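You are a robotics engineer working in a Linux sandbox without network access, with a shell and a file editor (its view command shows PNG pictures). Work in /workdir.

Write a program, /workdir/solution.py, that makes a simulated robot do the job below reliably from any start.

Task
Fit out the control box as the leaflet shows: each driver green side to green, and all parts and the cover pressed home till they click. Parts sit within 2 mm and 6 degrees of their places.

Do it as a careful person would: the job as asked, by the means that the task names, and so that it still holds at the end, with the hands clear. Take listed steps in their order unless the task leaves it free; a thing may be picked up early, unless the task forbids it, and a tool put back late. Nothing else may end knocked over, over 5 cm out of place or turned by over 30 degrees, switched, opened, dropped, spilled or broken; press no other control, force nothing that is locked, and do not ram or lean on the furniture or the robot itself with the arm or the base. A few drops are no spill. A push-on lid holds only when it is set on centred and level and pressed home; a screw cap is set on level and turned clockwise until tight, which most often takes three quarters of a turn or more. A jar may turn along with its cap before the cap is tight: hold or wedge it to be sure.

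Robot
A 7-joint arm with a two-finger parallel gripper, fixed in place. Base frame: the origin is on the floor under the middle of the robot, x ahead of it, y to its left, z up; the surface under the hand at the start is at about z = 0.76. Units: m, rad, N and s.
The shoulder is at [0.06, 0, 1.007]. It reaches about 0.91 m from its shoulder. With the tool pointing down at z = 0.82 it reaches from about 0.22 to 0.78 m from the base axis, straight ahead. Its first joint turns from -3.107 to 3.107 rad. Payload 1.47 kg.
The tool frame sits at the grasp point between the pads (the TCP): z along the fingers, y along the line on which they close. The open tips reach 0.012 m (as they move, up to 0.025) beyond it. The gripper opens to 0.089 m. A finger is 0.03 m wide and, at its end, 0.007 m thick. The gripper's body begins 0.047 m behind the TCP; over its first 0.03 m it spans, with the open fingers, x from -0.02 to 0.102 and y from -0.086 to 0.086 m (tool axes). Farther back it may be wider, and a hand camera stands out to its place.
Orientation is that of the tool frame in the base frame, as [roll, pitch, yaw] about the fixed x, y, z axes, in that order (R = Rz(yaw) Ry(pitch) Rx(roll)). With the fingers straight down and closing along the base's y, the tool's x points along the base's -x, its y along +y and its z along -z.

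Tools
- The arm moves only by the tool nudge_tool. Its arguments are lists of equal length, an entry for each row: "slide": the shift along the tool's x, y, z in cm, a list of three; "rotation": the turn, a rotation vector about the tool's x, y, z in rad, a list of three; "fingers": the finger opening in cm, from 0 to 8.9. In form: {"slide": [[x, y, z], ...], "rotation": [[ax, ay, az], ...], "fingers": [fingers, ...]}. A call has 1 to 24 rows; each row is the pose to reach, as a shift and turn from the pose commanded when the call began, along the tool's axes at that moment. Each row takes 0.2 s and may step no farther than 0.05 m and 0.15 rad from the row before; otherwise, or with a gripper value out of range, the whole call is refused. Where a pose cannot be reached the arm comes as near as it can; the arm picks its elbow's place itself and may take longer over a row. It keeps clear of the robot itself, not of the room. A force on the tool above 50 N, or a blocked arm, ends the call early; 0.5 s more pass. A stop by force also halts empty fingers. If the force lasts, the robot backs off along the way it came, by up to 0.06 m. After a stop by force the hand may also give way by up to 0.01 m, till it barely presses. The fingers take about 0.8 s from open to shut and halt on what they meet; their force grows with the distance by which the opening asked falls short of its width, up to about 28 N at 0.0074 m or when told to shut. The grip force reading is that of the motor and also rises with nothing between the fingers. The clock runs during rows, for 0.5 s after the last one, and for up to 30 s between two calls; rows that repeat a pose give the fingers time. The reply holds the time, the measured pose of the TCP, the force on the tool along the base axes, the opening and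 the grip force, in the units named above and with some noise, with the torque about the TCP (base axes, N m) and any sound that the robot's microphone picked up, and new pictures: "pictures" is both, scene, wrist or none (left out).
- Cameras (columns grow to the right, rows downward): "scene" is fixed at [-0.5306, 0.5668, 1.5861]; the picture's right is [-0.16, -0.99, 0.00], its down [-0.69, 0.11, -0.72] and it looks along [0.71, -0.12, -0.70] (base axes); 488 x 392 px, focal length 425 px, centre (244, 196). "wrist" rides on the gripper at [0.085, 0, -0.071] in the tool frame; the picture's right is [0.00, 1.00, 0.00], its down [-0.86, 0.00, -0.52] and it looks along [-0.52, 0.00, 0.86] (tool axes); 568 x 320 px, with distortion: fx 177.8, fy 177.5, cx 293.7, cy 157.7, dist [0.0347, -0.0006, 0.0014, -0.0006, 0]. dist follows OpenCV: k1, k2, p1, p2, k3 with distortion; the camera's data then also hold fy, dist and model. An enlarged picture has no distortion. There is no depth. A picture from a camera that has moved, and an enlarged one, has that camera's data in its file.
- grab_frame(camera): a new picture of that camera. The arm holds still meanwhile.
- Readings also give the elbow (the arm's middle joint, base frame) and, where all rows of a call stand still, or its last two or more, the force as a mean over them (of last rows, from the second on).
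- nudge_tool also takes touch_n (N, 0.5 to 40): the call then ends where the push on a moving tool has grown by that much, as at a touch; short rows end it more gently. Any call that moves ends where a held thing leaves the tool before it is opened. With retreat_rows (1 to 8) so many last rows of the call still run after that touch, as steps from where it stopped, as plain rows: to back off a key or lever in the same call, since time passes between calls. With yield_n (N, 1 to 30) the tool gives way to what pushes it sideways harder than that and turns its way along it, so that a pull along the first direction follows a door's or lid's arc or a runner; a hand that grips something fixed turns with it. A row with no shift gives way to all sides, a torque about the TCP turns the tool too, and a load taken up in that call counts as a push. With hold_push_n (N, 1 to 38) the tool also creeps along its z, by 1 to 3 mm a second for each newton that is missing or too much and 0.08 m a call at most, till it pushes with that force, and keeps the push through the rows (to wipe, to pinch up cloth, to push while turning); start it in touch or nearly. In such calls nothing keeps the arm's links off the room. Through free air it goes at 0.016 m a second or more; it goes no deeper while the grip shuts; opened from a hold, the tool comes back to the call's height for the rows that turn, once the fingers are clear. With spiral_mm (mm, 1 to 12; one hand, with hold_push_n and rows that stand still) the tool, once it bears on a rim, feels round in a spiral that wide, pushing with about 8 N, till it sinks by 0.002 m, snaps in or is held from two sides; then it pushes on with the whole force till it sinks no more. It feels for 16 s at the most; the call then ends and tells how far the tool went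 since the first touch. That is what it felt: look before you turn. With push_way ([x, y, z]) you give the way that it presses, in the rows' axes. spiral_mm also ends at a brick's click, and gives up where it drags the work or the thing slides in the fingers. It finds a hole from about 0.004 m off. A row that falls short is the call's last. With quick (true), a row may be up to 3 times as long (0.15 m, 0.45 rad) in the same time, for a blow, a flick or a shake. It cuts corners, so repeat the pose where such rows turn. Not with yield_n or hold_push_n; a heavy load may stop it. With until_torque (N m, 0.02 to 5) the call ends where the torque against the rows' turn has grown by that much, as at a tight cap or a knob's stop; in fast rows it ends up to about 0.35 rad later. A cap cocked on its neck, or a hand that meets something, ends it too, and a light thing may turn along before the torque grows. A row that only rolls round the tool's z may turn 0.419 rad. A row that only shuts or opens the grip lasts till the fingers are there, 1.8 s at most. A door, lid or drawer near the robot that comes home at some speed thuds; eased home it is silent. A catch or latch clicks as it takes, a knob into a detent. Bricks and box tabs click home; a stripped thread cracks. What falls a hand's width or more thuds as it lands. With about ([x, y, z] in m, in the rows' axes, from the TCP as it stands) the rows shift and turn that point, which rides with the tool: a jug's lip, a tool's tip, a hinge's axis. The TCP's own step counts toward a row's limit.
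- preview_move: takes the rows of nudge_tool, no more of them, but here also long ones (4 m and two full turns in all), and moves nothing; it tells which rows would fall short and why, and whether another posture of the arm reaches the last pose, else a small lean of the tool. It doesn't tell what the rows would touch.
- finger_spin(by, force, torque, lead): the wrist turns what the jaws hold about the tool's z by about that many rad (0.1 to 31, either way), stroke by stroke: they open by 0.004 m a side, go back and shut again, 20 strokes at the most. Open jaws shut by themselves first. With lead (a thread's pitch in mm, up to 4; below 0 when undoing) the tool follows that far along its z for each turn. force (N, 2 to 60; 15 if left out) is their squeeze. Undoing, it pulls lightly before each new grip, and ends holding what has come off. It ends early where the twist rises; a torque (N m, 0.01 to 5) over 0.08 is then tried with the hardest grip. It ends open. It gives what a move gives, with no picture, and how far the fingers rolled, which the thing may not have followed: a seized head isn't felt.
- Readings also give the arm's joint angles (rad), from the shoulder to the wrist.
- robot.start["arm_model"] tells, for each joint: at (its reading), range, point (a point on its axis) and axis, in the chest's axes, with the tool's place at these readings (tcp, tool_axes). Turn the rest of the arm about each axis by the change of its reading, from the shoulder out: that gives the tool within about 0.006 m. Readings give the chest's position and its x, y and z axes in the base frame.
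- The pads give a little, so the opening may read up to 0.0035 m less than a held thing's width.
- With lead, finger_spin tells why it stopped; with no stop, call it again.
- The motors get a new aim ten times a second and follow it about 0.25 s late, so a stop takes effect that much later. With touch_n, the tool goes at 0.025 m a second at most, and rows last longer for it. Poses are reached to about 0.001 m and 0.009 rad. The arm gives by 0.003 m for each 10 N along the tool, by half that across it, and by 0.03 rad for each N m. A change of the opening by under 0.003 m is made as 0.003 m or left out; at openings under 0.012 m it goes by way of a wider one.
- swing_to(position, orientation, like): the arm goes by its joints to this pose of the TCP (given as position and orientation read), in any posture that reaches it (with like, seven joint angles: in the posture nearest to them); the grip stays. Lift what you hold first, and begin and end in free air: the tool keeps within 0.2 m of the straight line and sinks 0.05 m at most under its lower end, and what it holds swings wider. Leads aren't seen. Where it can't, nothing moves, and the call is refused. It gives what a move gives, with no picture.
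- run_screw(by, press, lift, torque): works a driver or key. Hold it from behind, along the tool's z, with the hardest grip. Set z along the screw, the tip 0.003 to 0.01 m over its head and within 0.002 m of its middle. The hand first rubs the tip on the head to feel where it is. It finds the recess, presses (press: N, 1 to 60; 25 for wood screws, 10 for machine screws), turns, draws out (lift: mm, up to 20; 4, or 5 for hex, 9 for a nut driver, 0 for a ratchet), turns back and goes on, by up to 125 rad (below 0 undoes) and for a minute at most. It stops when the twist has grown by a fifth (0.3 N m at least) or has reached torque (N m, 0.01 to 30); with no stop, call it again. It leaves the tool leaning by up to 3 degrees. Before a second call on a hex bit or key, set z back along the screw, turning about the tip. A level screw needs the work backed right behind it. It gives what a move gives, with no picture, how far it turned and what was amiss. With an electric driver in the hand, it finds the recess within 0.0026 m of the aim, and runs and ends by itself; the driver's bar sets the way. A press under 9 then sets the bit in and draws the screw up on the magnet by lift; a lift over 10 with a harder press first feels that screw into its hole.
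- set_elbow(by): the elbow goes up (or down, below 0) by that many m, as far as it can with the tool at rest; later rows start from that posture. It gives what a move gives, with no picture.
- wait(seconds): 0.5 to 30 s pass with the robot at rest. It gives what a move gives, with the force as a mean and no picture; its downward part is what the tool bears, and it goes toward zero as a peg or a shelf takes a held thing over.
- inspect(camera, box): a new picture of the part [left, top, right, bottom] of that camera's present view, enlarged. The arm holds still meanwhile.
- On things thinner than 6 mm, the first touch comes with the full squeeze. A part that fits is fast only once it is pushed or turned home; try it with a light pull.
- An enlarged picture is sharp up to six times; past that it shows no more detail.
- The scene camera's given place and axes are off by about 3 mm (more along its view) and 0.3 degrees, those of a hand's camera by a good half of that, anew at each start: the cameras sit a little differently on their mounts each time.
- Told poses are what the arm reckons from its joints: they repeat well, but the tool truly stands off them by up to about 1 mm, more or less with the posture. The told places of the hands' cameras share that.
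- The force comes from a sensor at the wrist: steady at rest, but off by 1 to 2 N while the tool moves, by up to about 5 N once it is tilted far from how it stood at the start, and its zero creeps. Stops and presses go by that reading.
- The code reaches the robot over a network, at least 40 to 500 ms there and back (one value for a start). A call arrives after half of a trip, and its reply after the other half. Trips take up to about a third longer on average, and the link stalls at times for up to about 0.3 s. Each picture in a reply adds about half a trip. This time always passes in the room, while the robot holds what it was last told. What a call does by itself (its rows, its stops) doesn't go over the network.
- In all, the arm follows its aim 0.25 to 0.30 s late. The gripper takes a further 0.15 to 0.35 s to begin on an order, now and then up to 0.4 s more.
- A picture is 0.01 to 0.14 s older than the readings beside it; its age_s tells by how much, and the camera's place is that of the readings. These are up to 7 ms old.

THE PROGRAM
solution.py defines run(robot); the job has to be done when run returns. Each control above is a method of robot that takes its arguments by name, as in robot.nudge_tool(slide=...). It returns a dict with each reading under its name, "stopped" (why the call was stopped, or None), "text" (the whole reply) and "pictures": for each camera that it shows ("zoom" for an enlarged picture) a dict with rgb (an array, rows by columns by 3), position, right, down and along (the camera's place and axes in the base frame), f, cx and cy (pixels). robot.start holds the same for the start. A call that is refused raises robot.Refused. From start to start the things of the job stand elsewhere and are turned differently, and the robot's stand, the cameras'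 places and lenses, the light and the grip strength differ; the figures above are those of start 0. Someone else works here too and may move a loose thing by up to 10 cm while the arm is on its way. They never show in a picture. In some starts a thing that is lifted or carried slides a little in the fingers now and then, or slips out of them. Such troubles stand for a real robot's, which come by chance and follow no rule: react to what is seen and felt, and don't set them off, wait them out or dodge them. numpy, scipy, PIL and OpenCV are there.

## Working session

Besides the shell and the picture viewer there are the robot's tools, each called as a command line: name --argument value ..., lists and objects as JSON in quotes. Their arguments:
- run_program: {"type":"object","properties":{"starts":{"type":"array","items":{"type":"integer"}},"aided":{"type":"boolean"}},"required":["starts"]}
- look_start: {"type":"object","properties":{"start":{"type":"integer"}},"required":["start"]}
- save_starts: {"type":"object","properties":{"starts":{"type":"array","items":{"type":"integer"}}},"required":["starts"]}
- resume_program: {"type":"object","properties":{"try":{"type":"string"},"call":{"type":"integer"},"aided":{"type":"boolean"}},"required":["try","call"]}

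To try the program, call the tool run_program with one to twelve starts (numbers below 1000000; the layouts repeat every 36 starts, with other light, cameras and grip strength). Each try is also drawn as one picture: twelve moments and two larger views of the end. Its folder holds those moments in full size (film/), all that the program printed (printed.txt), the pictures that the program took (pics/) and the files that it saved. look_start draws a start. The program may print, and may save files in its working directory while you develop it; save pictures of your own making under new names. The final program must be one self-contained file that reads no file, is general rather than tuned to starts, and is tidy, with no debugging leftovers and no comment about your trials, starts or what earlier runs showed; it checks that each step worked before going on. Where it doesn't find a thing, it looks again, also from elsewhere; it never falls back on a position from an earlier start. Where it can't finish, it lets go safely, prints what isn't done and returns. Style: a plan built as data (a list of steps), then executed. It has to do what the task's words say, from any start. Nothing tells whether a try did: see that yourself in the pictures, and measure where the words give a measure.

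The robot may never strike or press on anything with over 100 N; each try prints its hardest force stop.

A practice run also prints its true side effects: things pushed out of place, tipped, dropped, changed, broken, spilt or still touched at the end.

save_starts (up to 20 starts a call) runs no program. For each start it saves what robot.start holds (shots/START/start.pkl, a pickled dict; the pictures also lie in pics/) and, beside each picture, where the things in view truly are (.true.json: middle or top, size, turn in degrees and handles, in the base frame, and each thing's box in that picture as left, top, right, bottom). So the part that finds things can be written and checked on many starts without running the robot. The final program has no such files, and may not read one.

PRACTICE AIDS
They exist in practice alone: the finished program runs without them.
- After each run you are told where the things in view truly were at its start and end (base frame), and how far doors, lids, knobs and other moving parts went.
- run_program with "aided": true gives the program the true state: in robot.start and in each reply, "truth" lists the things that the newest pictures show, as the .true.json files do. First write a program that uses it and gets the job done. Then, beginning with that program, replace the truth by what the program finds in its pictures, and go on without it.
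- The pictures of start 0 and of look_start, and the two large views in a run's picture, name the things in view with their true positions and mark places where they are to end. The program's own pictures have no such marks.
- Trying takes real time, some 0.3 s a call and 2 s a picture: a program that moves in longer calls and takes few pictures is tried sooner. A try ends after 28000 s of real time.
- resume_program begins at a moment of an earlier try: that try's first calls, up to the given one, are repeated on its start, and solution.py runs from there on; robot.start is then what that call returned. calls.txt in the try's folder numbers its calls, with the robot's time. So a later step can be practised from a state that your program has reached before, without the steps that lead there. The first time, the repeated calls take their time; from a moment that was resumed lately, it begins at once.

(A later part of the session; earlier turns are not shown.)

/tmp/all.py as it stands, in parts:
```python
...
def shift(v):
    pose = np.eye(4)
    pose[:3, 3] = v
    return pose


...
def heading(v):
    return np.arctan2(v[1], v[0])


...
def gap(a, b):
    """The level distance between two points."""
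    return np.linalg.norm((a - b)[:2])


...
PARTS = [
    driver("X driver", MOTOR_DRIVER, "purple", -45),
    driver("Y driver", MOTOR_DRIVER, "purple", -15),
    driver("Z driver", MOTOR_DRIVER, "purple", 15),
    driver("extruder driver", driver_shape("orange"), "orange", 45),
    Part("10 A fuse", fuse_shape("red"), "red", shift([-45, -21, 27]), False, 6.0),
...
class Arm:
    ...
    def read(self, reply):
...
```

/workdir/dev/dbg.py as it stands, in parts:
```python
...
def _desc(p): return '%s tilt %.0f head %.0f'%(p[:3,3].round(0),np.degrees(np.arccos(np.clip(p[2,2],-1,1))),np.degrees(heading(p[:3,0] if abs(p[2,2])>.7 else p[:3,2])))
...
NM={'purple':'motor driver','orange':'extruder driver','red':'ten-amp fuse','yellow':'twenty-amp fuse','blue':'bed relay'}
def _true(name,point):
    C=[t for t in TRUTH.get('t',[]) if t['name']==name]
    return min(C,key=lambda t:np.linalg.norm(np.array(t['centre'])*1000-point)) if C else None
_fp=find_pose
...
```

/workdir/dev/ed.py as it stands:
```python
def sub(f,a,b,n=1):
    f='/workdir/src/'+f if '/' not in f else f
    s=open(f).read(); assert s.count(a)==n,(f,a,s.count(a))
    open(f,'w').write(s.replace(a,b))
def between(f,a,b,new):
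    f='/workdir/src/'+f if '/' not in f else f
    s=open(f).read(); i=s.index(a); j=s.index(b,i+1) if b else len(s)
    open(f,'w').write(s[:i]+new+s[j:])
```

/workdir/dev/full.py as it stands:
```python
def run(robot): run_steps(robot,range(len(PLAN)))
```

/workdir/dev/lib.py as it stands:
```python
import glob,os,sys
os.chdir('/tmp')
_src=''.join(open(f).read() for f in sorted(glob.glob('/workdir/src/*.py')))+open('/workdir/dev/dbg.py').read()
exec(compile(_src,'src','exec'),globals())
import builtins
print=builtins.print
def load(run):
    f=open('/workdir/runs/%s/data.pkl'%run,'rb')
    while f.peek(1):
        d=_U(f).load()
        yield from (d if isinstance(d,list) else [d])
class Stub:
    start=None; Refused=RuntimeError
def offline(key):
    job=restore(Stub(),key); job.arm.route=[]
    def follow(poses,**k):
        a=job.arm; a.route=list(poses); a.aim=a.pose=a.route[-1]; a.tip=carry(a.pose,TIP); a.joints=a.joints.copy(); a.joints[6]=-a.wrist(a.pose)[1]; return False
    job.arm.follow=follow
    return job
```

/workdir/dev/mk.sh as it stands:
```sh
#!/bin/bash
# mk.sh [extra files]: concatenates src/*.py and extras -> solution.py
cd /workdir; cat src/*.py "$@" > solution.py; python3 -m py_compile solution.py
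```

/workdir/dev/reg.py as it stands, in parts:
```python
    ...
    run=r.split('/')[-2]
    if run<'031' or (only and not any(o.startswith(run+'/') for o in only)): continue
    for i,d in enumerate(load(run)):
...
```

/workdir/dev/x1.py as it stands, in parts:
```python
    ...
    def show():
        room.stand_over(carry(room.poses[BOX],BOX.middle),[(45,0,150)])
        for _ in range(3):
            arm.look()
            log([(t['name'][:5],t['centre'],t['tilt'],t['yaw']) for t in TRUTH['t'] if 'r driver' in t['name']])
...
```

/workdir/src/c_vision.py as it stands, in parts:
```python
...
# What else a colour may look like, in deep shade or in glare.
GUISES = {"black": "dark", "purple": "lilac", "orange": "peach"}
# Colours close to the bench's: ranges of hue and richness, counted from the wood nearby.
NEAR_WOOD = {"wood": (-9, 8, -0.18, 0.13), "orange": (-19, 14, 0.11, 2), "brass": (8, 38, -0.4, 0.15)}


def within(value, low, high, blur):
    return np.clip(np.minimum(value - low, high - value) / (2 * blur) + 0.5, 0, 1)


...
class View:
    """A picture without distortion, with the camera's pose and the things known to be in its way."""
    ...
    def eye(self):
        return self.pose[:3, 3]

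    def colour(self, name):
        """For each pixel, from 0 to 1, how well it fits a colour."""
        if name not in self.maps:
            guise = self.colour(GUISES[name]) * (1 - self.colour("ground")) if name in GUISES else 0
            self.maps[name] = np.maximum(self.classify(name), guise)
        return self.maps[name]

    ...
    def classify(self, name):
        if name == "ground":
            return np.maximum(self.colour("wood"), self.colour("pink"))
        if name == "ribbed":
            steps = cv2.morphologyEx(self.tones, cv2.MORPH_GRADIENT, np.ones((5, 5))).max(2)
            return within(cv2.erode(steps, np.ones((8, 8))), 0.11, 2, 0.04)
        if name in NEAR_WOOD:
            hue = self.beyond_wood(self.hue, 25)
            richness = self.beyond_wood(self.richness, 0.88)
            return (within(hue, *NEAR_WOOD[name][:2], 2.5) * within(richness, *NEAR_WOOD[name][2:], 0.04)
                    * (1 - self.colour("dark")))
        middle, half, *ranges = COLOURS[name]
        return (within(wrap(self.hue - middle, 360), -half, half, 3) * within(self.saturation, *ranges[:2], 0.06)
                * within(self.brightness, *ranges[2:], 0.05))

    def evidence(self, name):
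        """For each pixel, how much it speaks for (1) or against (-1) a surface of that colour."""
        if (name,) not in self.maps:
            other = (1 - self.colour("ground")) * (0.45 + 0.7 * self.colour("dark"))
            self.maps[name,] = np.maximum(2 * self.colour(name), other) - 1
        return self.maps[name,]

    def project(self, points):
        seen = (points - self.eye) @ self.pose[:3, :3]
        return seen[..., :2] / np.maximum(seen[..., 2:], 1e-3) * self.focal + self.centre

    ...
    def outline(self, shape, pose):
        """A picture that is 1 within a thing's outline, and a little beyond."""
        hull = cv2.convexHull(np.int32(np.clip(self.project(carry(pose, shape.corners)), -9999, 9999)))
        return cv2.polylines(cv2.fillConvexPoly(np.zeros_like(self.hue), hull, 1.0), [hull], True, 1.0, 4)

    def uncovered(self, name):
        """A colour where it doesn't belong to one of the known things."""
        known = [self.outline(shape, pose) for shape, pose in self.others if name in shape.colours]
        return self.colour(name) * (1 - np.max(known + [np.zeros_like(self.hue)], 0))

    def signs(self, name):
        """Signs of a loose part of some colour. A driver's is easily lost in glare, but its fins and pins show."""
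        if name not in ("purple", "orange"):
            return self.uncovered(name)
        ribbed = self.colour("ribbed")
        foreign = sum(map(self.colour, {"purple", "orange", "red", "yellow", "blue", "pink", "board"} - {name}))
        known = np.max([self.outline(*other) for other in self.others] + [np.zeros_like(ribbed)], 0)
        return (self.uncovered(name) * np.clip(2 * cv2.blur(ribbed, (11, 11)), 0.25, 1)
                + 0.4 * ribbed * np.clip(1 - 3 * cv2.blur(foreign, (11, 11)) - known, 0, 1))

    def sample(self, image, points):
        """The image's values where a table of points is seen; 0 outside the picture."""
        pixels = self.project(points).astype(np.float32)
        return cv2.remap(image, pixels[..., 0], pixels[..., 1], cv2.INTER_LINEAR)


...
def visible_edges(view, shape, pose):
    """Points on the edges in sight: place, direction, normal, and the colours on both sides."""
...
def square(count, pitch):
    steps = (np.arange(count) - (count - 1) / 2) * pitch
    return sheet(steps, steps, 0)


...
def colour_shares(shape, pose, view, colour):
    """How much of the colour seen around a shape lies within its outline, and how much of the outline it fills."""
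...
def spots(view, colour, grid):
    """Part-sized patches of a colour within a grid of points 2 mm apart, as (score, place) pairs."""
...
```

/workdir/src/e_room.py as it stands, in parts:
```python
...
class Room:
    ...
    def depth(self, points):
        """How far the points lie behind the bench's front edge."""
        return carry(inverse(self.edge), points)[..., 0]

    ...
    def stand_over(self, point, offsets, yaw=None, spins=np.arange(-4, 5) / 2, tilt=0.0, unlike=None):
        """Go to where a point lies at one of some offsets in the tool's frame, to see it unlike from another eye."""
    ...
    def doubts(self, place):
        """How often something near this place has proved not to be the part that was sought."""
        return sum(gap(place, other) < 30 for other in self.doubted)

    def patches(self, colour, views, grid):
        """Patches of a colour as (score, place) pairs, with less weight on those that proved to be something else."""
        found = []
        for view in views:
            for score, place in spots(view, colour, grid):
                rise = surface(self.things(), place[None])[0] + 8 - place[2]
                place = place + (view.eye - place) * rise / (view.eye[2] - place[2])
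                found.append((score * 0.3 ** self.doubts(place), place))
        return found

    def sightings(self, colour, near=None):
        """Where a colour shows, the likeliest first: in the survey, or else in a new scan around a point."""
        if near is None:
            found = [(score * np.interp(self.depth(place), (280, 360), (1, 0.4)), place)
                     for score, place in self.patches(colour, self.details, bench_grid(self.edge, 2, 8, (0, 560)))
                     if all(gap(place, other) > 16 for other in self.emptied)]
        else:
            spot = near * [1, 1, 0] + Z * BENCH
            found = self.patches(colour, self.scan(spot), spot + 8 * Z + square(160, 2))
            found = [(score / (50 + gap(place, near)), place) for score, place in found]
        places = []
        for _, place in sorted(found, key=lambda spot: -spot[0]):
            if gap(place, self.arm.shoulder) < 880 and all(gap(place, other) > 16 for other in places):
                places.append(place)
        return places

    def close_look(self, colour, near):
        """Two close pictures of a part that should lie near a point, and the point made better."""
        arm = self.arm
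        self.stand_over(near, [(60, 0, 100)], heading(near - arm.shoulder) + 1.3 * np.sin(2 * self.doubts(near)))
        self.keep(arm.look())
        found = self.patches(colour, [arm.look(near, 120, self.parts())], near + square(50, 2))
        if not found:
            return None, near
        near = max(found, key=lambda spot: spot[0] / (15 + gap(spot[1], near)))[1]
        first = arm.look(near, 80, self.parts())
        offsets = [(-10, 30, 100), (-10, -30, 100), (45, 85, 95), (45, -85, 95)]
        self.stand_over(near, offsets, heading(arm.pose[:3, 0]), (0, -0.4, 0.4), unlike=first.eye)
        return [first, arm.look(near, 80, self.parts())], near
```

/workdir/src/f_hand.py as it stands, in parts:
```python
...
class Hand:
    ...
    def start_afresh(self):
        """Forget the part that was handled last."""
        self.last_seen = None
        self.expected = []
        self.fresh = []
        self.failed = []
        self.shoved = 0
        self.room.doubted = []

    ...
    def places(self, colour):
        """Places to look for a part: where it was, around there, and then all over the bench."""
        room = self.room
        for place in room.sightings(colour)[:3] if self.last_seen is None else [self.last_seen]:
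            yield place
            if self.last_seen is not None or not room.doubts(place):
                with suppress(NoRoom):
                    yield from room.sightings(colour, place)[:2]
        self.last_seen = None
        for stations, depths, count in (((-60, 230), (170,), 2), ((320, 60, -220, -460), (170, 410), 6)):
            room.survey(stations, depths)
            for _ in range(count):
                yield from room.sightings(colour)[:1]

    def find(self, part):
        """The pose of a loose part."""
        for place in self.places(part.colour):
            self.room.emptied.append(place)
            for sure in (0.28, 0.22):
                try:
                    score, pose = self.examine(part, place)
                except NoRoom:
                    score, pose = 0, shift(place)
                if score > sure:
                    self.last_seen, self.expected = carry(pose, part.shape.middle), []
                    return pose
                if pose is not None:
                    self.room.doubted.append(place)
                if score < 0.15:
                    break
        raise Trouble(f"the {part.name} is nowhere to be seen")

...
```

```bash
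cd /workdir; python3 - <<'EOF'
exec(open('dev/ed.py').read())
between('src/c_vision.py','    def signs(self','    def sample(self','''    def signs(self, name):
        """Signs of a loose part of some colour. A driver's may be lost in glare, but its fins and pins still show."""
        if name not in RIBBED:
            return self.uncovered(name)
        ribbed = self.colour("ribbed")
        foreign = sum(map(self.colour, {*RIBBED, "red", "yellow", "blue", "pink", "board"} - {name}))
        known = sum(self.outline(*other) for other in self.others)
        return (self.uncovered(name) * np.clip(2 * cv2.blur(ribbed, (11, 11)), 0.25, 1)
                + RIBBED[name] * ribbed * np.clip(1 - 3 * cv2.blur(foreign, (11, 11)) - known, 0, 1))

''')
sub('src/c_vision.py','''"brass": (8, 38, -0.4, 0.15)}
''','''"brass": (8, 38, -0.4, 0.15)}
# The drivers' colours, and how much a finely ribbed patch of no clear colour speaks for each.
RIBBED = {"purple": 0.15, "orange": 0.4}
''')
sub('src/f_hand.py','for sure in (0.28, 0.22):','for sure in (0.28, 0.22, 0.2):')
EOF
python3 dev/rank.py purple orange
cat > /tmp/cl.py <<'EOF'
# close-look spots on stored 80 mm views, downsized to the 120 mm scale: distance of the chosen spot from the truth
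exec(open('/workdir/dev/lib.py').read())
names={id(p.shape):p for p in PARTS}; R={}
for r in sorted(glob.glob('/workdir/runs/*/data.pkl')):
    run=r.split('/')[-2]
    if run<'037': continue
    for i,d in enumerate(load(run)):
        if d['kind']!='pose' or not names[id(d['shape'])].keyed: continue
        c=names[id(d['shape'])].colour; TRUTH['t']=d['truth']; t=_true(NM[c],d['near'])
        if not t or np.linalg.norm(np.array(t['centre'])*1000-d['near'])>22: continue
        P=np.array(t['centre'])*1000; v=d['views'][0]
        for size,key in ((2/3,'close'),(80/230,'far')):
            pic=dict(v.pic); im=cv2.resize(pic['rgb'],None,fx=size,fy=size,interpolation=cv2.INTER_AREA); pic.update(rgb=im,f=pic['f']*size,cx=pic['cx']*size,cy=pic['cy']*size)
            w=View(pic,v.pose,np.eye(4),pic['gain'],v.others)
            out=[]
            for old in (1,0):
                if old: w.signs=w.uncovered
                else: del w.signs
                f=spots(w,c,P+square(50,2)); b=max(f,key=lambda s:s[0]/(15+gap(s[1],P))) if f else (0,P+99)
                out+=[b[0],gap(b[1],P)]
            R.setdefault((c,key,'up' if t['tilt']<30 else 'down' if t['tilt']>150 else 'end' if abs(d['result'][1][2,1])>.7 else 'side'),[]).append(out)
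            if out[3]>11 or out[2]<40: print(run,i,c,key,t['tilt'],np.round(out))
for k in sorted(R):
    a=np.array(R[k]); print(k,len(a),'old score',np.percentile(a[:,0],[0,50]).round(),'d',np.percentile(a[:,1],[50,100]).round(),'new',np.percentile(a[:,2],[0,50]).round(),'d',np.percentile(a[:,3],[50,100]).round())
EOF
python3 /tmp/cl.py
```

```text
041_start55 purple [237. 188.  49.] / 48 extruder driver
purple 40 true pct [ 49.  99. 180.] false pct [34. 49. 62.] lost 0
orange 40 true pct [100. 206. 325.] false pct [54. 75. 97.] lost 0
039_start45 11 purple close 119 [34.  9. 13.  3.]
039_start45 11 purple far 119 [34.  9. 13.  3.]
043_start20 13 purple close 102 [44. 13. 50. 13.]
043_start20 13 purple far 102 [50. 13. 57. 13.]
('orange', 'close', 'end') 8 old score [141. 199.] d [3. 5.] new [ 99. 121.] d [1. 3.]
('orange', 'close', 'side') 84 old score [ 33. 145.] d [ 4. 31.] new [ 84. 256.] d [1. 8.]
('orange', 'close', 'up') 42 old score [169. 212.] d [1. 3.] new [179. 233.] d [1. 3.]
('orange', 'far', 'end') 8 old score [122. 199.] d [3. 5.] new [100. 158.] d [1. 3.]
('orange', 'far', 'side') 84 old score [ 15. 139.] d [ 4. 31.] new [ 98. 261.] d [1. 8.]
('orange', 'far', 'up') 42 old score [153. 212.] d [1. 1.] new [264. 315.] d [1. 1.]
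('purple', 'close', 'down') 1 old score [231. 231.] d [1. 1.] new [95. 95.] d [1. 1.]
('purple', 'close', 'end') 15 old score [ 34. 169.] d [3. 9.] new [13. 89.] d [3. 5.]
('purple', 'close', 'side') 256 old score [ 44. 152.] d [ 3. 13.] new [ 50. 190.] d [ 1. 13.]
('purple', 'close', 'up') 103 old score [118. 188.] d [1. 3.] new [115. 157.] d [1. 3.]
('purple', 'far', 'down') 1 old score [223. 223.] d [1. 1.] new [80. 80.] d [1. 1.]
('purple', 'far', 'end') 15 old score [ 34. 170.] d [3. 9.] new [13. 96.] d [1. 3.]
('purple', 'far', 'side') 256 old score [ 25. 155.] d [ 3. 13.] new [ 57. 201.] d [ 1. 13.]
('purple', 'far', 'up') 103 old score [137. 206.] d [1. 3.] new [175. 234.] d [1. 3.]
```

```bash
cd /workdir; python3 - <<'EOF'
exec(open('dev/ed.py').read())
between('src/c_vision.py','    def signs(self','    def sample(self','''    def signs(self, name):
        """Signs of a loose part of some colour. A driver's may be lost in glare, but its fins and pins still show."""
        if name not in DRIVER_SIGNS:
            return self.uncovered(name)
        (smooth, faded), ribbed = DRIVER_SIGNS[name], self.colour("ribbed")
        foreign = sum(map(self.colour, {*DRIVER_SIGNS, "red", "yellow", "blue", "pink", "board"} - {name}))
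        known = sum(self.outline(*other) for other in self.others)
        return (self.uncovered(name) * np.clip(2 * cv2.blur(ribbed, (11, 11)), smooth, 1)
                + faded * ribbed * np.clip(1 - 3 * cv2.blur(foreign, (11, 11)) - known, 0, 1))

''')
sub('src/c_vision.py','''# The drivers' colours, and how much a finely ribbed patch of no clear colour speaks for each.
RIBBED = {"purple": 0.15, "orange": 0.4}
''','''# How much a smooth patch of a driver's colour counts, and how much a ribbed patch of no clear colour.
DRIVER_SIGNS = {"purple": (0.7, 0.15), "orange": (0.25, 0.4)}
''')
EOF
python3 dev/rank.py purple orange; python3 /tmp/cl.py | grep purple; bash dev/mk.sh dev/dbg.py dev/full.py
```

```text
041_start55 purple [237. 202.  49.] / 48 extruder driver
purple 40 true pct [ 49. 114. 184.] false pct [34. 50. 65.] lost 0
orange 40 true pct [100. 206. 325.] false pct [54. 75. 97.] lost 0
039_start45 11 purple close 119 [34.  9. 25.  3.]
039_start45 11 purple far 119 [34.  9. 25.  9.]
043_start20 13 purple close 102 [44. 13. 50. 13.]
043_start20 13 purple far 102 [50. 13. 57. 13.]
('purple', 'close', 'down') 1 old score [231. 231.] d [1. 1.] new [176. 176.] d [1. 1.]
('purple', 'close', 'end') 15 old score [ 34. 169.] d [3. 9.] new [ 25. 146.] d [3. 7.]
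('purple', 'close', 'side') 256 old score [ 44. 152.] d [ 3. 13.] new [ 50. 190.] d [ 1. 13.]
('purple', 'close', 'up') 103 old score [118. 188.] d [1. 3.] new [125. 187.] d [1. 3.]
('purple', 'far', 'down') 1 old score [223. 223.] d [1. 1.] new [165. 165.] d [1. 1.]
('purple', 'far', 'end') 15 old score [ 34. 170.] d [3. 9.] new [ 25. 154.] d [3. 9.]
('purple', 'far', 'side') 256 old score [ 25. 155.] d [ 3. 13.] new [ 57. 201.] d [ 1. 13.]
('purple', 'far', 'up') 103 old score [137. 206.] d [1. 3.] new [175. 234.] d [1. 3.]
```

run_program --starts '[23,59,58,56,57,60]' --aided true

```text
start 23: the program ran to its end; ended at 5578 s after 2697 calls; force stops 0; side effects: none; picture: runs/045_start23/film.png
truly, at the start (base frame, m): control box middle [0.661, 0.028, 0.774], turned -91.0 degrees; motor driver middle [0.712, 0.268, 0.767], turned -12.0 degrees; motor driver middle [0.537, -0.018, 0.767], turned 148.0 degrees; motor driver middle [0.527, 0.241, 0.767], turned 89.0 degrees; ten-amp fuse middle [0.728, 0.161, 0.762], turned -152.0 degrees; twenty-amp fuse middle [0.532, 0.312, 0.762], turned 167.0 degrees; bed relay middle [0.757, 0.261, 0.768], turned 164.0 degrees; fan cover middle [0.679, -0.164, 0.789], turned 1.0 degrees; antistatic holder middle [0.642, 0.24, 0.766], turned -90.0 degrees; flux brush middle [0.765, 0.04, 0.769], turned -90.0 degrees
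truly, at the end (base frame, m): control box middle [0.661, 0.028, 0.774], turned -91.0 degrees; motor driver middle [0.686, 0.043, 0.792], turned -91.0 degrees; motor driver middle [0.687, 0.073, 0.792], turned -91.0 degrees; motor driver middle [0.686, 0.013, 0.792], turned -91.0 degrees; extruder driver middle [0.716, 0.366, 0.767], turned 55.0 degrees; ten-amp fuse middle [0.728, 0.161, 0.762], turned -152.0 degrees; twenty-amp fuse middle [0.532, 0.312, 0.762], turned 167.0 degrees; bed relay middle [0.757, 0.261, 0.768], turned 164.0 degrees; fan cover middle [0.647, -0.105, 0.789], turned 2.0 degrees; flux brush middle [0.765, 0.04, 0.769], turned -90.0 degrees; lithium cell middle [0.798, 0.119, 0.769], turned -85.0 degrees; test cradle clamp middle [0.85, 0.007, 0.847], turned to 105.0 degrees (shut 0.0, open 105.0); antistatic holder middle [0.642, 0.24, 0.766], turned -90.0 degrees; lithium cell middle [0.861, 0.109, 0.769], turned -85.0 degrees; test cradle middle [0.855, -0.06, 0.776], turned -90.0 degrees; driver board middle [0.805, 0.24, 0.764], turned -82.0 degrees
truly, parts that move: test cradle clamp turns from 0 (shut) to 105 (open) degrees: 105 at the start, 105 to 105 on the way, 105 at the end; bench power supply volts dial turns from 0 (shut) to 270 (open) degrees: 0 at the start, 0 to 0 on the way, 0 at the end; heat gun trigger slides from 0 (shut) to 8 (open) mm: -0 at the start, -0 to -0 on the way, -0 at the end; soldering station power switch turns from -12 (shut) to 12 (open) degrees: -12 at the start, -12 to -12 on the way, -12 at the end; soldering station heat dial turns from 0 (shut) to 180 (open) degrees: 0 at the start, 0 to 0 on the way, 0 at the end; bench power supply power switch turns from -12 (shut) to 12 (open) degrees: -12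 at the start, -12 to -12 on the way, -12 at the end; heat gun power switch turns from -12 (shut) to 12 (open) degrees: -12 at the start, -12 to -12 on the way, -12 at the end; cell charger test button slides from 0 (shut) to 3 (open) mm: -0 at the start, -0 to -0 on the way, -0 at the end

start 59: the program ran to its end; ended at 1556 s after 709 calls; force stops 0; side effects: none; picture: runs/045_start59/film.png
truly, at the start (base frame, m): control box middle [0.661, 0.028, 0.774], turned -91.0 degrees; motor driver middle [0.712, 0.268, 0.767], turned -12.0 degrees; motor driver middle [0.537, -0.018, 0.767], turned 148.0 degrees; motor driver middle [0.527, 0.241, 0.767], turned 89.0 degrees; extruder driver middle [0.716, 0.366, 0.767], turned 55.0 degrees; ten-amp fuse middle [0.728, 0.161, 0.762], turned -152.0 degrees; twenty-amp fuse middle [0.532, 0.312, 0.762], turned 167.0 degrees; bed relay middle [0.757, 0.261, 0.768], turned 164.0 degrees; fan cover middle [0.679, -0.164, 0.789], turned 1.0 degrees
truly, at the end (base frame, m): control box middle [0.661, 0.028, 0.774], turned -91.0 degrees; motor driver middle [0.687, 0.043, 0.792], turned -91.0 degrees; motor driver middle [0.687, 0.073, 0.792], turned -91.0 degrees; motor driver middle [0.686, 0.013, 0.793], turned -91.0 degrees; extruder driver middle [0.686, -0.017, 0.792], turned -91.0 degrees; ten-amp fuse middle [0.641, 0.073, 0.79], turned -92.0 degrees; twenty-amp fuse middle [0.64, 0.045, 0.79], turned -91.0 degrees; bed relay middle [0.641, 0.012, 0.797], turned 89.0 degrees; fan cover middle [0.661, 0.028, 0.806], turned 89.0 degrees; flux brush middle [0.765, 0.04, 0.769], turned -90.0 degrees; test cradle clamp middle [0.85, 0.007, 0.847], turned to 105.0 degrees (shut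 0.0, open 105.0); lithium cell middle [0.798, 0.119, 0.769], turned -85.0 degrees; test cradle middle [0.855, -0.06, 0.776], turned -90.0 degrees; lithium cell middle [0.861, 0.109, 0.769], turned -85.0 degrees; antistatic holder middle [0.642, 0.24, 0.766], turned -90.0 degrees; black banana plug middle [0.893, -0.04, 0.793], turned -90.0 degrees
truly, parts that move: test cradle clamp turns from 0 (shut) to 105 (open) degrees: 105 at the start, 105 to 105 on the way, 105 at the end; soldering station power switch turns from -12 (shut) to 12 (open) degrees: -12 at the start, -12 to -12 on the way, -12 at the end; soldering station heat dial turns from 0 (shut) to 180 (open) degrees: 0 at the start, 0 to 0 on the way, 0 at the end; reflow hot plate power switch turns from -12 (shut) to 12 (open) degrees: -12 at the start, -12 to -12 on the way, -12 at the end

start 58: the program ran to its end; ended at 1732 s after 948 calls; force stops 1, the hardest at 50 N; side effects: none; picture: runs/045_start58/film.png
truly, at the start (base frame, m): control box middle [0.619, -0.05, 0.774], turned 87.0 degrees; motor driver middle [0.63, 0.142, 0.772], turned -1.0 degrees; motor driver middle [0.715, 0.137, 0.767], turned -77.0 degrees; motor driver middle [0.685, 0.076, 0.767], turned -146.0 degrees; extruder driver middle [0.495, 0.031, 0.767], turned 32.0 degrees; ten-amp fuse middle [0.702, 0.196, 0.762], turned 30.0 degrees; twenty-amp fuse middle [0.463, 0.212, 0.762], turned 91.0 degrees; bed relay middle [0.606, 0.185, 0.773], turned 15.0 degrees; fan cover middle [0.596, -0.329, 0.789], turned 96.0 degrees; control box leaflet middle [0.598, 0.471, 0.893], turned -88.0 degrees; antistatic holder middle [0.592, 0.14, 0.766], turned -90.0 degrees; solder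 reel middle [0.762, 0.24, 0.796], turned -90.0 degrees
truly, at the end (base frame, m): control box middle [0.619, -0.051, 0.774], turned 87.0 degrees; motor driver middle [0.594, -0.065, 0.792], turned 87.0 degrees; motor driver middle [0.595, -0.035, 0.792], turned 87.0 degrees; motor driver middle [0.592, -0.095, 0.792], turned 87.0 degrees; extruder driver middle [0.597, -0.005, 0.792], turned 87.0 degrees; ten-amp fuse middle [0.638, -0.097, 0.79], turned -92.0 degrees; twenty-amp fuse middle [0.639, -0.069, 0.79], turned 88.0 degrees; bed relay middle [0.641, -0.036, 0.797], turned -93.0 degrees; fan cover middle [0.619, -0.051, 0.806], turned 87.0 degrees; flux brush middle [0.715, -0.06, 0.769], turned -90.0 degrees; test cradle clamp middle [0.8, -0.093, 0.847], turned to 105.0 degrees (shut 0.0, open 105.0); lithium cell middle [0.748, 0.019, 0.769], turned -85.0 degrees; antistatic holder middle [0.592, 0.14, 0.766], turned -90.0 degrees; lithium cell middle [0.811, 0.009, 0.769], turned -85.0 degrees; test cradle middle [0.805, -0.16, 0.776], turned -90.0 degrees; driver board middle [0.755, 0.14, 0.764], turned -82.0 degrees
truly, parts that move: test cradle clamp turns from 0 (shut) to 105 (open) degrees: 105 at the start, 105 to 105 on the way, 105 at the end; heat gun trigger slides from 0 (shut) to 8 (open) mm: -0 at the start, -0 to -0 on the way, -0 at the end; bench power supply volts dial turns from 0 (shut) to 270 (open) degrees: 0 at the start, 0 to 0 on the way, 0 at the end; bench power supply power switch turns from -12 (shut) to 12 (open) degrees: -12 at the start, -12 to -12 on the way, -12 at the end; soldering station power switch turns from -12 (shut) to 12 (open) degrees: -12 at the start, -12 to -12 on the way, -12 at the end; soldering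 station heat dial turns from 0 (shut) to 180 (open) degrees: 0 at the start, 0 to 0 on the way, 0 at the end; cell charger test button slides from 0 (shut) to 3 (open) mm: -0 at the start, -0 to -0 on the way, -0 at the end; reflow hot plate power switch turns from -12 (shut) to 12 (open) degrees: -12 at the start, -12 to -12 on the way, -12 at the end

start 56: the program ran to its end; ended at 1305 s after 713 calls; force stops 1, the hardest at 50 N; side effects: none; picture: runs/045_start56/film.png
truly, at the start (base frame, m): control box middle [0.704, 0.078, 0.774], turned -87.0 degrees; motor driver middle [0.693, 0.2, 0.77], turned -54.0 degrees; motor driver middle [0.685, 0.257, 0.772], turned -116.0 degrees; motor driver middle [0.77, -0.023, 0.767], turned 172.0 degrees; extruder driver middle [0.578, 0.329, 0.767], turned 135.0 degrees; ten-amp fuse middle [0.591, 0.154, 0.762], turned 47.0 degrees; twenty-amp fuse middle [0.619, 0.173, 0.762], turned -146.0 degrees; bed relay middle [0.798, 0.214, 0.768], turned 140.0 degrees; fan cover middle [0.669, -0.145, 0.789], turned 153.0 degrees
truly, at the end (base frame, m): control box middle [0.704, 0.078, 0.774], turned -87.0 degrees; motor driver middle [0.728, 0.094, 0.792], turned -87.0 degrees; motor driver middle [0.727, 0.124, 0.792], turned -88.0 degrees; motor driver middle [0.73, 0.064, 0.792], turned -87.0 degrees; extruder driver middle [0.731, 0.034, 0.792], turned -87.0 degrees; ten-amp fuse middle [0.681, 0.122, 0.79], turned -88.0 degrees; twenty-amp fuse middle [0.682, 0.094, 0.79], turned -88.0 degrees; bed relay middle [0.684, 0.061, 0.797], turned 92.0 degrees; fan cover middle [0.704, 0.078, 0.806], turned 92.0 degrees; flux brush middle [0.815, 0.09, 0.769], turned -90.0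 degrees; test cradle clamp middle [0.9, 0.057, 0.847], turned to 105.0 degrees (shut 0.0, open 105.0); lithium cell middle [0.848, 0.169, 0.769], turned -85.0 degrees; test cradle middle [0.905, -0.01, 0.776], turned -90.0 degrees; antistatic holder middle [0.695, 0.294, 0.766], turned -88.0 degrees; lithium cell middle [0.911, 0.159, 0.769], turned -85.0 degrees; black banana plug middle [0.943, 0.01, 0.793], turned -90.0 degrees
truly, parts that move: test cradle clamp turns from 0 (shut) to 105 (open) degrees: 105 at the start, 105 to 105 on the way, 105 at the end; soldering station power switch turns from -12 (shut) to 12 (open) degrees: -12 at the start, -12 to -12 on the way, -12 at the end; heat gun trigger slides from 0 (shut) to 8 (open) mm: -0 at the start, -0 to -0 on the way, -0 at the end

start 57: the program ran to its end; ended at 1307 s after 672 calls; force stops 0; side effects: none; picture: runs/045_start57/film.png
truly, at the start (base frame, m): control box middle [0.636, -0.05, 0.774], turned -90.0 degrees; motor driver middle [0.501, -0.078, 0.767], turned 13.0 degrees; motor driver middle [0.584, 0.207, 0.772], turned -142.0 degrees; motor driver middle [0.637, 0.054, 0.767], turned 167.0 degrees; extruder driver middle [0.487, 0.175, 0.767], turned 47.0 degrees; ten-amp fuse middle [0.508, 0.048, 0.762], turned 127.0 degrees; twenty-amp fuse middle [0.538, -0.136, 0.762], turned -84.0 degrees; bed relay middle [0.691, 0.154, 0.768], turned 116.0 degrees; fan cover middle [0.585, -0.306, 0.789], turned -83.0 degrees; antistatic holder middle [0.601, 0.178, 0.766], turned -85.0 degrees; control box leaflet middle [0.59, 0.525, 0.893], turned -85.0 degrees; solder reel middle [0.762, 0.24, 0.796], turned -90.0 degrees; soldering station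 power switch middle [0.81, 0.296, 0.819], turned to -12.0 degrees (shut -12.0, open 12.0); driver board middle [0.755, 0.14, 0.764], turned -82.0 degrees; soldering station heat dial middle [0.806, 0.334, 0.788], turned to 0.0 degrees (shut 0.0, open 180.0)
truly, at the end (base frame, m): control box middle [0.636, -0.05, 0.774], turned -90.0 degrees; motor driver middle [0.661, -0.065, 0.792], turned -90.0 degrees; motor driver middle [0.661, -0.035, 0.792], turned -90.0 degrees; motor driver middle [0.66, -0.005, 0.792], turned -90.0 degrees; extruder driver middle [0.661, -0.095, 0.792], turned -90.0 degrees; ten-amp fuse middle [0.614, -0.005, 0.79], turned -90.0 degrees; twenty-amp fuse middle [0.614, -0.033, 0.79], turned -91.0 degrees; bed relay middle [0.615, -0.066, 0.797], turned 91.0 degrees; fan cover middle [0.636, -0.05, 0.806], turned -90.0 degrees; flux brush middle [0.715, -0.06, 0.769], turned -90.0 degrees; test cradle clamp middle [0.8, -0.093, 0.847], turned to 105.0 degrees (shut 0.0, open 105.0); lithium cell middle [0.748, 0.019, 0.769], turned -85.0 degrees; lithium cell middle [0.811, 0.009, 0.769], turned -85.0 degrees; test cradle middle [0.805, -0.16, 0.776], turned -90.0 degrees; black banana plug middle [0.843, -0.14, 0.793], turned -90.0 degrees; black test lead middle [0.862, -0.099, 0.775]
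truly, parts that move: soldering station power switch turns from -12 (shut) to 12 (open) degrees: -12 at the start, -12 to -12 on the way, -12 at the end; soldering station heat dial turns from 0 (shut) to 180 (open) degrees: 0 at the start, 0 to 0 on the way, 0 at the end; test cradle clamp turns from 0 (shut) to 105 (open) degrees: 105 at the start, 105 to 105 on the way, 105 at the end; reflow hot plate power switch turns from -12 (shut) to 12 (open) degrees: -12 at the start, -12 to -12 on the way, -12 at the end

start 60: the program ran to its end; ended at 1487 s after 770 calls; force stops 0; side effects: none; picture: runs/045_start60/film.png
truly, at the start (base frame, m): control box middle [0.622, 0.071, 0.774], turned -172.0 degrees; motor driver middle [0.513, -0.065, 0.767], turned 53.0 degrees; motor driver middle [0.567, 0.259, 0.767], turned 82.0 degrees; motor driver middle [0.754, 0.15, 0.767], turned -6.0 degrees; extruder driver middle [0.684, -0.022, 0.767], turned 177.0 degrees; ten-amp fuse middle [0.685, 0.24, 0.767], turned 64.0 degrees; twenty-amp fuse middle [0.514, 0.165, 0.762], turned 149.0 degrees; bed relay middle [0.646, -0.031, 0.768], turned -170.0 degrees; fan cover middle [0.672, -0.189, 0.789], turned -75.0 degrees; antistatic holder middle [0.642, 0.24, 0.766], turned -90.0 degrees
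truly, at the end (base frame, m): control box middle [0.622, 0.071, 0.774], turned -172.0 degrees; motor driver middle [0.611, 0.044, 0.792], turned -172.0 degrees; motor driver middle [0.67, 0.052, 0.792], turned -172.0 degrees; motor driver middle [0.64, 0.048, 0.792], turned -172.0 degrees; extruder driver middle [0.581, 0.04, 0.792], turned -172.0 degrees; ten-amp fuse middle [0.664, 0.098, 0.79], turned 7.0 degrees; twenty-amp fuse middle [0.636, 0.094, 0.79], turned -173.0 degrees; bed relay middle [0.603, 0.09, 0.797], turned 7.0 degrees; fan cover middle [0.622, 0.071, 0.806], turned 8.0 degrees; flux brush middle [0.765, 0.04, 0.769], turned -90.0 degrees; antistatic holder middle [0.642, 0.24, 0.766], turned -90.0 degrees; lithium cell middle [0.798, 0.119, 0.769], turned -85.0 degrees; test cradle clamp middle [0.85, 0.007, 0.847], turned to 105.0 degrees (shut 0.0, open 105.0); lithium cell middle [0.861, 0.109, 0.769], turned -85.0 degrees; driver board middle [0.805, 0.24, 0.764], turned -82.0 degrees; test cradle middle [0.855, -0.06, 0.776], turned -90.0 degrees
truly, parts that move: test cradle clamp turns from 0 (shut) to 105 (open) degrees: 105 at the start, 105 to 105 on the way, 105 at the end; bench power supply volts dial turns from 0 (shut) to 270 (open) degrees: 0 at the start, 0 to 0 on the way, 0 at the end; soldering station power switch turns from -12 (shut) to 12 (open) degrees: -12 at the start, -12 to -12 on the way, -12 at the end; soldering station heat dial turns from 0 (shut) to 180 (open) degrees: 0 at the start, 0 to 0 on the way, 0 at the end; heat gun trigger slides from 0 (shut) to 8 (open) mm: -0 at the start, -0 to -0 on the way, -0 at the end; reflow hot plate power switch turns from -12 (shut) to 12 (open) degrees: -12 at the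 start, -12 to -12 on the way, -12 at the end
```

```bash
cd /workdir; awk '/fit the extruder/{f=1} f' runs/045_start23/log.txt | cut -c1-150 | head -70
```

```text
>> fit the extruder driver [t=862 call 383]
== ck 31430_383
  examine [712. 360. 768.] 0.05 [714. 358. 769.] tilt 94 head 52 err 4.6,-8 pic 28
  examine [762.  84. 768.] 0.16 [763.  82. 773.] tilt 86 head 91  pic 29
  examine [762.  84. 768.] 0.08 [765.  79. 771.] tilt 103 head 88  pic 30
  examine [492. -78. 768.] 0.00   pic 30
  examine [ 651. -111.  768.] 0.00 [652. -87. 811.] tilt 85 head -89  pic 31
  examine [ 401. -101.  768.] 0.00   pic 31
   survey
  examine [796.  90. 768.] 0.00 [791. 105. 779.] tilt 103 head 6  pic 32
  examine [714. 360. 768.] 0.24 [712. 360. 768.] tilt 102 head 55 err 2.1,0 pic 33
  examine [714. 360. 768.] 0.21 [712. 360. 768.] tilt 102 head 55 err 1.8,0 pic 34
  examine [714. 360. 768.] 0.01 [726. 406. 775.] tilt 101 head -46 err 39.1,-1 pic 35
   survey
  examine [790. 134. 768.] 0.01 [734. 158. 774.] tilt 107 head 117  pic 36
  examine [ 782. -218.  768.] 0.01 [ 782. -207.  767.] tilt 91 head -85  pic 37
  examine [ 806. -376.  768.] 0.00 [ 795. -355.  771.] tilt 95 head 71  pic 38
  examine [762. -18. 768.] 0.00 [819. -12. 794.] tilt 121 head 66  pic 39
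  examine [778. 390. 768.] 0.02 [777. 400. 769.] tilt 38 head 5  pic 40
  examine [540. 308. 768.] 0.00 [529. 312. 770.] tilt 88 head -16  pic 41
>>   the extruder driver is nowhere to be seen [t=1169 call 529]
== ck 31430_531
  examine [492.  -8. 768.] 0.00 [438. -23. 777.] tilt 138 head 77  pic 42
  examine [728. 156. 768.] 0.00 [725. 154. 771.] tilt 95 head 25  pic 43
  examine [912.  32. 768.] 0.11 [906.  73. 777.] tilt 89 head -84  pic 44
   survey
  examine [492. -78. 768.] 0.00   pic 44
  examine [770. 358. 768.] 0.01 [764. 389. 773.] tilt 98 head -5 err 58.7,-4 pic 45
   survey
  examine [492. -70. 768.] 0.00   pic 45
     UNTANGLE [ 1.7   0.49 -1.89  2.48  0.59  0.92 -0.46] -> [-0.14  0.1  -0.02  1.4   0.    1.64  0.  ]
  examine [808. -12. 768.] 0.00 [809. -25. 783.] tilt 133 head 88  pic 46
  examine [902. 192. 768.] 0.05 [874. 207. 777.] tilt 119 head 96  pic 47
  examine [718. 270. 768.] 0.00 [740. 269. 771.] tilt 95 head 116 err 94.2,-7 pic 48
  examine [ 770. -318.  768.] 0.00   pic 48
  examine [882. 258. 768.] 0.05 [874. 250. 782.] tilt 80 head 85  pic 49
>>   the extruder driver is nowhere to be seen [t=1434 call 652]
== ck 31430_654
  examine [740. 394. 768.] 0.01 [776. 414. 770.] tilt 116 head -154 err 72.1,14 pic 50
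  examine [ 492. -284.  768.] 0.00   pic 50
  examine [ 499. -291.  768.] 0.00   pic 50
  examine [ 373. -249.  768.] 0.00   pic 50
  examine [796. 338. 768.] 0.00 [807. 313. 773.] tilt 88 head 147  pic 51
   survey
  examine [492. -78. 768.] 0.00   pic 51
  examine [492.  92. 768.] 0.00   pic 51
   survey
  examine [ 812. -118.  768.] 0.00   pic 51
  examine [776. 222. 768.] 0.00 [798. 219. 771.] tilt 95 head 158  pic 52
  examine [ 774. -314.  768.] 0.00   pic 52
  examine [492. 418. 768.] 0.00   pic 52
  examine [492. -66. 768.] 0.00   pic 52
  examine [ 924. -132.  768.] 0.01 [ 915. -132.  789.] tilt 96 head 99  pic 53
>>   the extruder driver is nowhere to be seen [t=1674 call 763]
== ck 31430_765
     SHORT 4 0.01 q [-0.28  1.03  0.1   0.62 -0.08  1.48 -1.04] twist 1.07 tip [ 742. -176.  889.] call 766
     SHORT 5 0.01 q [-0.36  0.77  0.12  1.5  -0.07  0.29 -1.05] twist 1.15 tip [ 804. -190.  840.] call 767
  examine [ 906. -158.  768.] 0.00 [ 912. -164.  771.] tilt 88 head 138  pic 54
  examine [ 492. -286.  768.] 0.00   pic 54
  examine [ 497. -293.  768.] 0.00   pic 54
  examine [ 373. -251.  768.] 0.00   pic 54
  examine [796.  98. 768.] 0.02 [769.  66. 771.] tilt 95 head 136  pic 55
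   survey
  examine [764.  44. 768.] 0.05 [765.  35. 777.] tilt 122 head 92  pic 56
  examine [707.  99. 787.] 0.00 [669. 162. 784.] tilt 116 head -8  pic 57
   survey
  examine [492. -68. 768.] 0.00 [440. -71. 772.] tilt 36 head 60  pic 58
  examine [ 810. -116.  768.] 0.00   pic 58
  examine [630. -88. 768.] 0.00 [ 632. -104.  768.] tilt 102 head 95  pic 59
  examine [ 766. -320.  768.] 0.00   pic 59
```

```bash
cd /workdir; grep -E 'examine \[7[01][0-9]\. 3[56]' runs/045_start23/log.txt; cat > /tmp/v.py <<'EOF'
exec(open('/workdir/dev/lib.py').read())
P=np.array([714,362,768.]); cols=[]
def crop(v,pose,sh,size=90,out=240):
    c=v.project(P); h=size/2*v.focal/np.linalg.norm(P-v.eye); sc=out/2/h
    M=np.array([[sc,0,out/2-sc*c[0]],[0,sc,out/2-sc*c[1]]])
    a=cv2.warpAffine((v.rgb[...,::-1]*255).clip(0,255).astype(np.uint8),M,(out,out),flags=cv2.INTER_CUBIC)
    b=cv2.warpAffine((np.dstack([v.colour('ground'),v.colour('green'),v.colour('orange')])*255).astype(np.uint8),M,(out,out))
    e=a.copy()
    for q in v.project(visible_edges(v,sh,pose)[0]): cv2.circle(e,tuple(int(x) for x in np.round((M@[*q,1])*4)),2,(255,255,0),-1,cv2.LINE_AA,2)
    return np.concatenate([a,b,e])
n=0
for k,d in enumerate(load('045_start23')):
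    if d.get('kind')=='pose' and gap(d['near'],P)<15 and n<3:
        n+=1; print(k,d['near'],d['result'][0],[np.round(colour_shares(d['shape'],d['result'][1],v,'orange'),2) for v in d['views']])
        cols+=[crop(v,d['result'][1],d['shape']) for v in d['views']]
cv2.imwrite('/tmp/m.png',np.concatenate(cols,1))
EOF
python3 /tmp/v.py
```

```text
  examine [712. 358. 768.] 0.00 [711. 360. 770.] tilt 79 head 40 err 292.3,79 pic 19
  examine [712. 360. 768.] 0.05 [714. 358. 769.] tilt 94 head 52 err 4.6,-8 pic 28
  examine [714. 360. 768.] 0.24 [712. 360. 768.] tilt 102 head 55 err 2.1,0 pic 33
  examine [714. 360. 768.] 0.21 [712. 360. 768.] tilt 102 head 55 err 1.8,0 pic 34
  examine [714. 360. 768.] 0.01 [726. 406. 775.] tilt 101 head -46 err 39.1,-1 pic 35
17 [715. 363. 768.] 0.1228252368863759 [array([0.19, 0.23], dtype=float32), array([0.37, 0.19], dtype=float32)]
25 [715. 363. 768.] 0.14908420351929216 [array([0.07, 0.03], dtype=float32), array([0.3 , 0.34], dtype=float32)]
30 [715. 363. 768.] 0.32861461770786743 [array([0.5 , 0.29], dtype=float32), array([0.53, 0.45], dtype=float32)]
```

View /tmp/m.png

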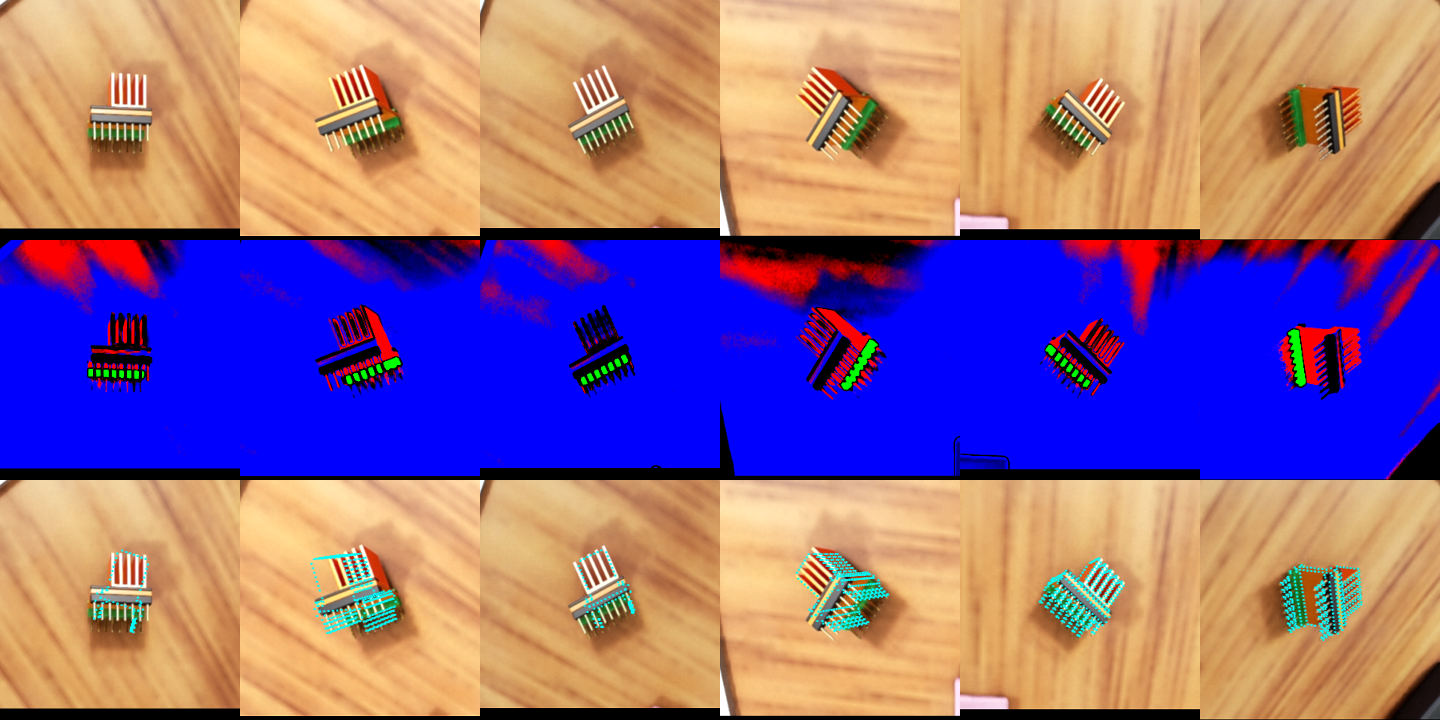

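```bash
cd /workdir; python3 - <<'EOF'
exec(open('dev/ed.py').read())
sub('src/c_vision.py','''        if name == "ribbed":
            steps = cv2.morphologyEx(self.tones, cv2.MORPH_GRADIENT, np.ones((5, 5))).max(2)
            return within(cv2.erode(steps, np.ones((8, 8))), 0.11, 2, 0.04)
''','''        if name == "edge":
            return within(cv2.morphologyEx(self.tones, cv2.MORPH_GRADIENT, np.ones((5, 5))).max(2), 0.11, 2, 0.04)
        if name == "ribbed":
            return cv2.erode(self.colour("edge"), np.ones((8, 8)))
        if name == "glint":
            return self.colour("peach") * cv2.dilate(self.colour("edge"), np.ones((9, 9)))
''')
sub('src/c_vision.py','"orange": "peach"}','"orange": "glint"}')
sub('src/e_room.py','score * 0.3 ** self.doubts(place)','score / (1 + self.doubts(place))')
sub('src/e_room.py','''            if gap(place, self.arm.shoulder) < 880 and all(gap(place, other) > 16 for other in places):
''','''            reachable = gap(place, self.arm.shoulder) < 880 and self.depth(place) > 4
            if reachable and all(gap(place, other) > 16 for other in places):
''')
sub('src/e_room.py','''        """Two close pictures of a part that should lie near a point, and the point made better."""
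        arm = self.arm
        self.stand_over(near, [(60, 0, 100)], heading(near - arm.shoulder) + 1.3 * np.sin(2 * self.doubts(near)))
''','''        """Two close pictures of a part that should lie near a point, and the point made better.

        Each further look at a place is from another side, to get out of any glare.
        """
        arm, looks = self.arm, self.doubts(near)
        self.stand_over(near, [((60, 5, 25)[looks % 3], 0, 100)], heading(near - arm.shoulder) + 1.3 * np.sin(2 * looks))
''')
between('src/f_hand.py','''        for place in room.sightings(colour)[:3] if''','''        self.last_seen = None
        for stations''','''        for place in room.sightings(colour)[:1] if self.last_seen is None else [self.last_seen]:
            yield place
            with suppress(NoRoom):
                yield from room.sightings(colour, place)[:2]
''')
sub('src/f_hand.py','''                except NoRoom:
                    score, pose = 0, shift(place)
''','''                except NoRoom:
                    score = 0
''')
sub('src/f_hand.py','''                if pose is not None:
                    self.room.doubted.append(place)
''','''                self.room.doubted.append(place)
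''')
EOF
cat > /tmp/one.py <<'EOF'
exec(open('/workdir/dev/lib.py').read())
names={id(p.shape):p for p in PARTS}
def ev(k):
    def evidence(self,name):
        if (name,) not in self.maps:
            other=(1-self.colour('ground'))*(.45+.7*self.colour('dark')+k*self.colour('white'))
            self.maps[name,]=np.maximum(2*self.colour(name),other)-1
        return self.maps[name,]
    View.evidence=evidence
run=sys.argv[1]
for i,d in enumerate(load(run)):
    if d['kind']!='pose' or gap(d['near'],np.array([715,363,0]))>10: continue
    part=PARTS[3]; out=[]
    for k in (0,.55,.9):
        ev(k)
        for v in d['views']: v.maps={}
        s,pose=_fp(part.shape,d['views'],d['near'],d['things'],[]); sh,fi=np.max([colour_shares(part.shape,pose,v,part.colour) for v in d['views']],0)
        out.append('%.2f (%.2f %.2f %.2f) %s'%(s*(.4+.6*sh)*min(sh*fi/part.solid,1),s,sh,fi,_desc(pose)[16:]))
    print(run,i,' | '.join(out))
EOF
export OMP_NUM_THREADS=1 OPENBLAS_NUM_THREADS=1; python3 /tmp/one.py 045_start23 & python3 /tmp/one.py 043_start23; wait
```

```text
045_start23 17 0.16 (0.21 0.57 0.34)  tilt 108 head -32 | 0.11 (0.18 0.56 0.26)  tilt 82 head 54 | 0.12 (0.21 0.57 0.25)  tilt 80 head 52
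045_start23 25 0.13 (0.15 0.75 0.34)  tilt 94 head 52 | 0.25 (0.27 0.87 0.36)  tilt 102 head 55 | 0.25 (0.27 0.87 0.36)  tilt 102 head 55
045_start23 30 0.30 (0.33 0.87 0.45)  tilt 102 head 55 | 0.30 (0.33 0.87 0.45)  tilt 102 head 55 | 0.30 (0.33 0.87 0.45)  tilt 102 head 55
045_start23 31 0.26 (0.29 0.82 0.36)  tilt 102 head 55 | 0.25 (0.28 0.82 0.36)  tilt 103 head 55 | 0.25 (0.28 0.82 0.36)  tilt 103 head 55
043_start23 40 0.28 (0.31 0.82 0.32)  tilt 102 head 55 | 0.28 (0.31 0.82 0.32)  tilt 102 head 55 | 0.28 (0.31 0.83 0.32)  tilt 102 head 55
043_start23 50 0.29 (0.32 0.86 0.45)  tilt 102 head 56 | 0.29 (0.32 0.86 0.45)  tilt 102 head 56 | 0.29 (0.32 0.86 0.45)  tilt 102 head 56
043_start23 90 0.28 (0.30 0.88 0.38)  tilt 102 head 57 | 0.28 (0.30 0.88 0.38)  tilt 102 head 58 | 0.28 (0.30 0.88 0.38)  tilt 102 head 57
043_start23 93 0.34 (0.36 0.88 0.33)  tilt 102 head 57 | 0.34 (0.36 0.88 0.33)  tilt 102 head 57 | 0.34 (0.36 0.88 0.33)  tilt 102 head 57
```

```bash
cd /workdir; export OMP_NUM_THREADS=1 OPENBLAS_NUM_THREADS=1; sed -i "s/if run<'031' or/if run<'037' or/" dev/reg.py; cp -r src /tmp/src_k0; python3 - <<'EOF'
exec(open('dev/ed.py').read())
sub('src/c_vision.py','''            other = (1 - self.colour("ground")) * (0.45 + 0.7 * self.colour("dark"))
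''','''            other = (1 - self.colour("ground")) * (0.45 + 0.7 * self.colour("dark") + 0.55 * self.colour("white"))
''')
EOF
grep -n "evidence(" src/*.py | cut -c1-170; ls /tmp/reg_* 2>/dev/null; nohup sh -c 'python3 dev/reg.py w 0 & python3 dev/reg.py w 1; wait' >/tmp/regw.log 2>&1 &
```

```text
src/c_vision.py:88:    def evidence(self, name):
src/c_vision.py:249:    values = np.array([view.sample(view.evidence(name), points).ravel() for name in shape.colours])
src/c_vision.py:277:    maps = [cv2.GaussianBlur(view.evidence(name), (0, 0), 1.2) for name in shape.colours]
src/c_vision.py:352:    maps = [view.sample(view.evidence(name), raised) for name in shape.colours]
src/e_room.py:185:        teal = cv2.blur(view.sample(view.evidence("teal"), grid), (27, 25))
/tmp/reg_a_0.txt
/tmp/reg_a_1.txt
/tmp/reg_b_0.txt
/tmp/reg_b_1.txt
/tmp/reg_c_0.txt
/tmp/reg_c_1.txt
```

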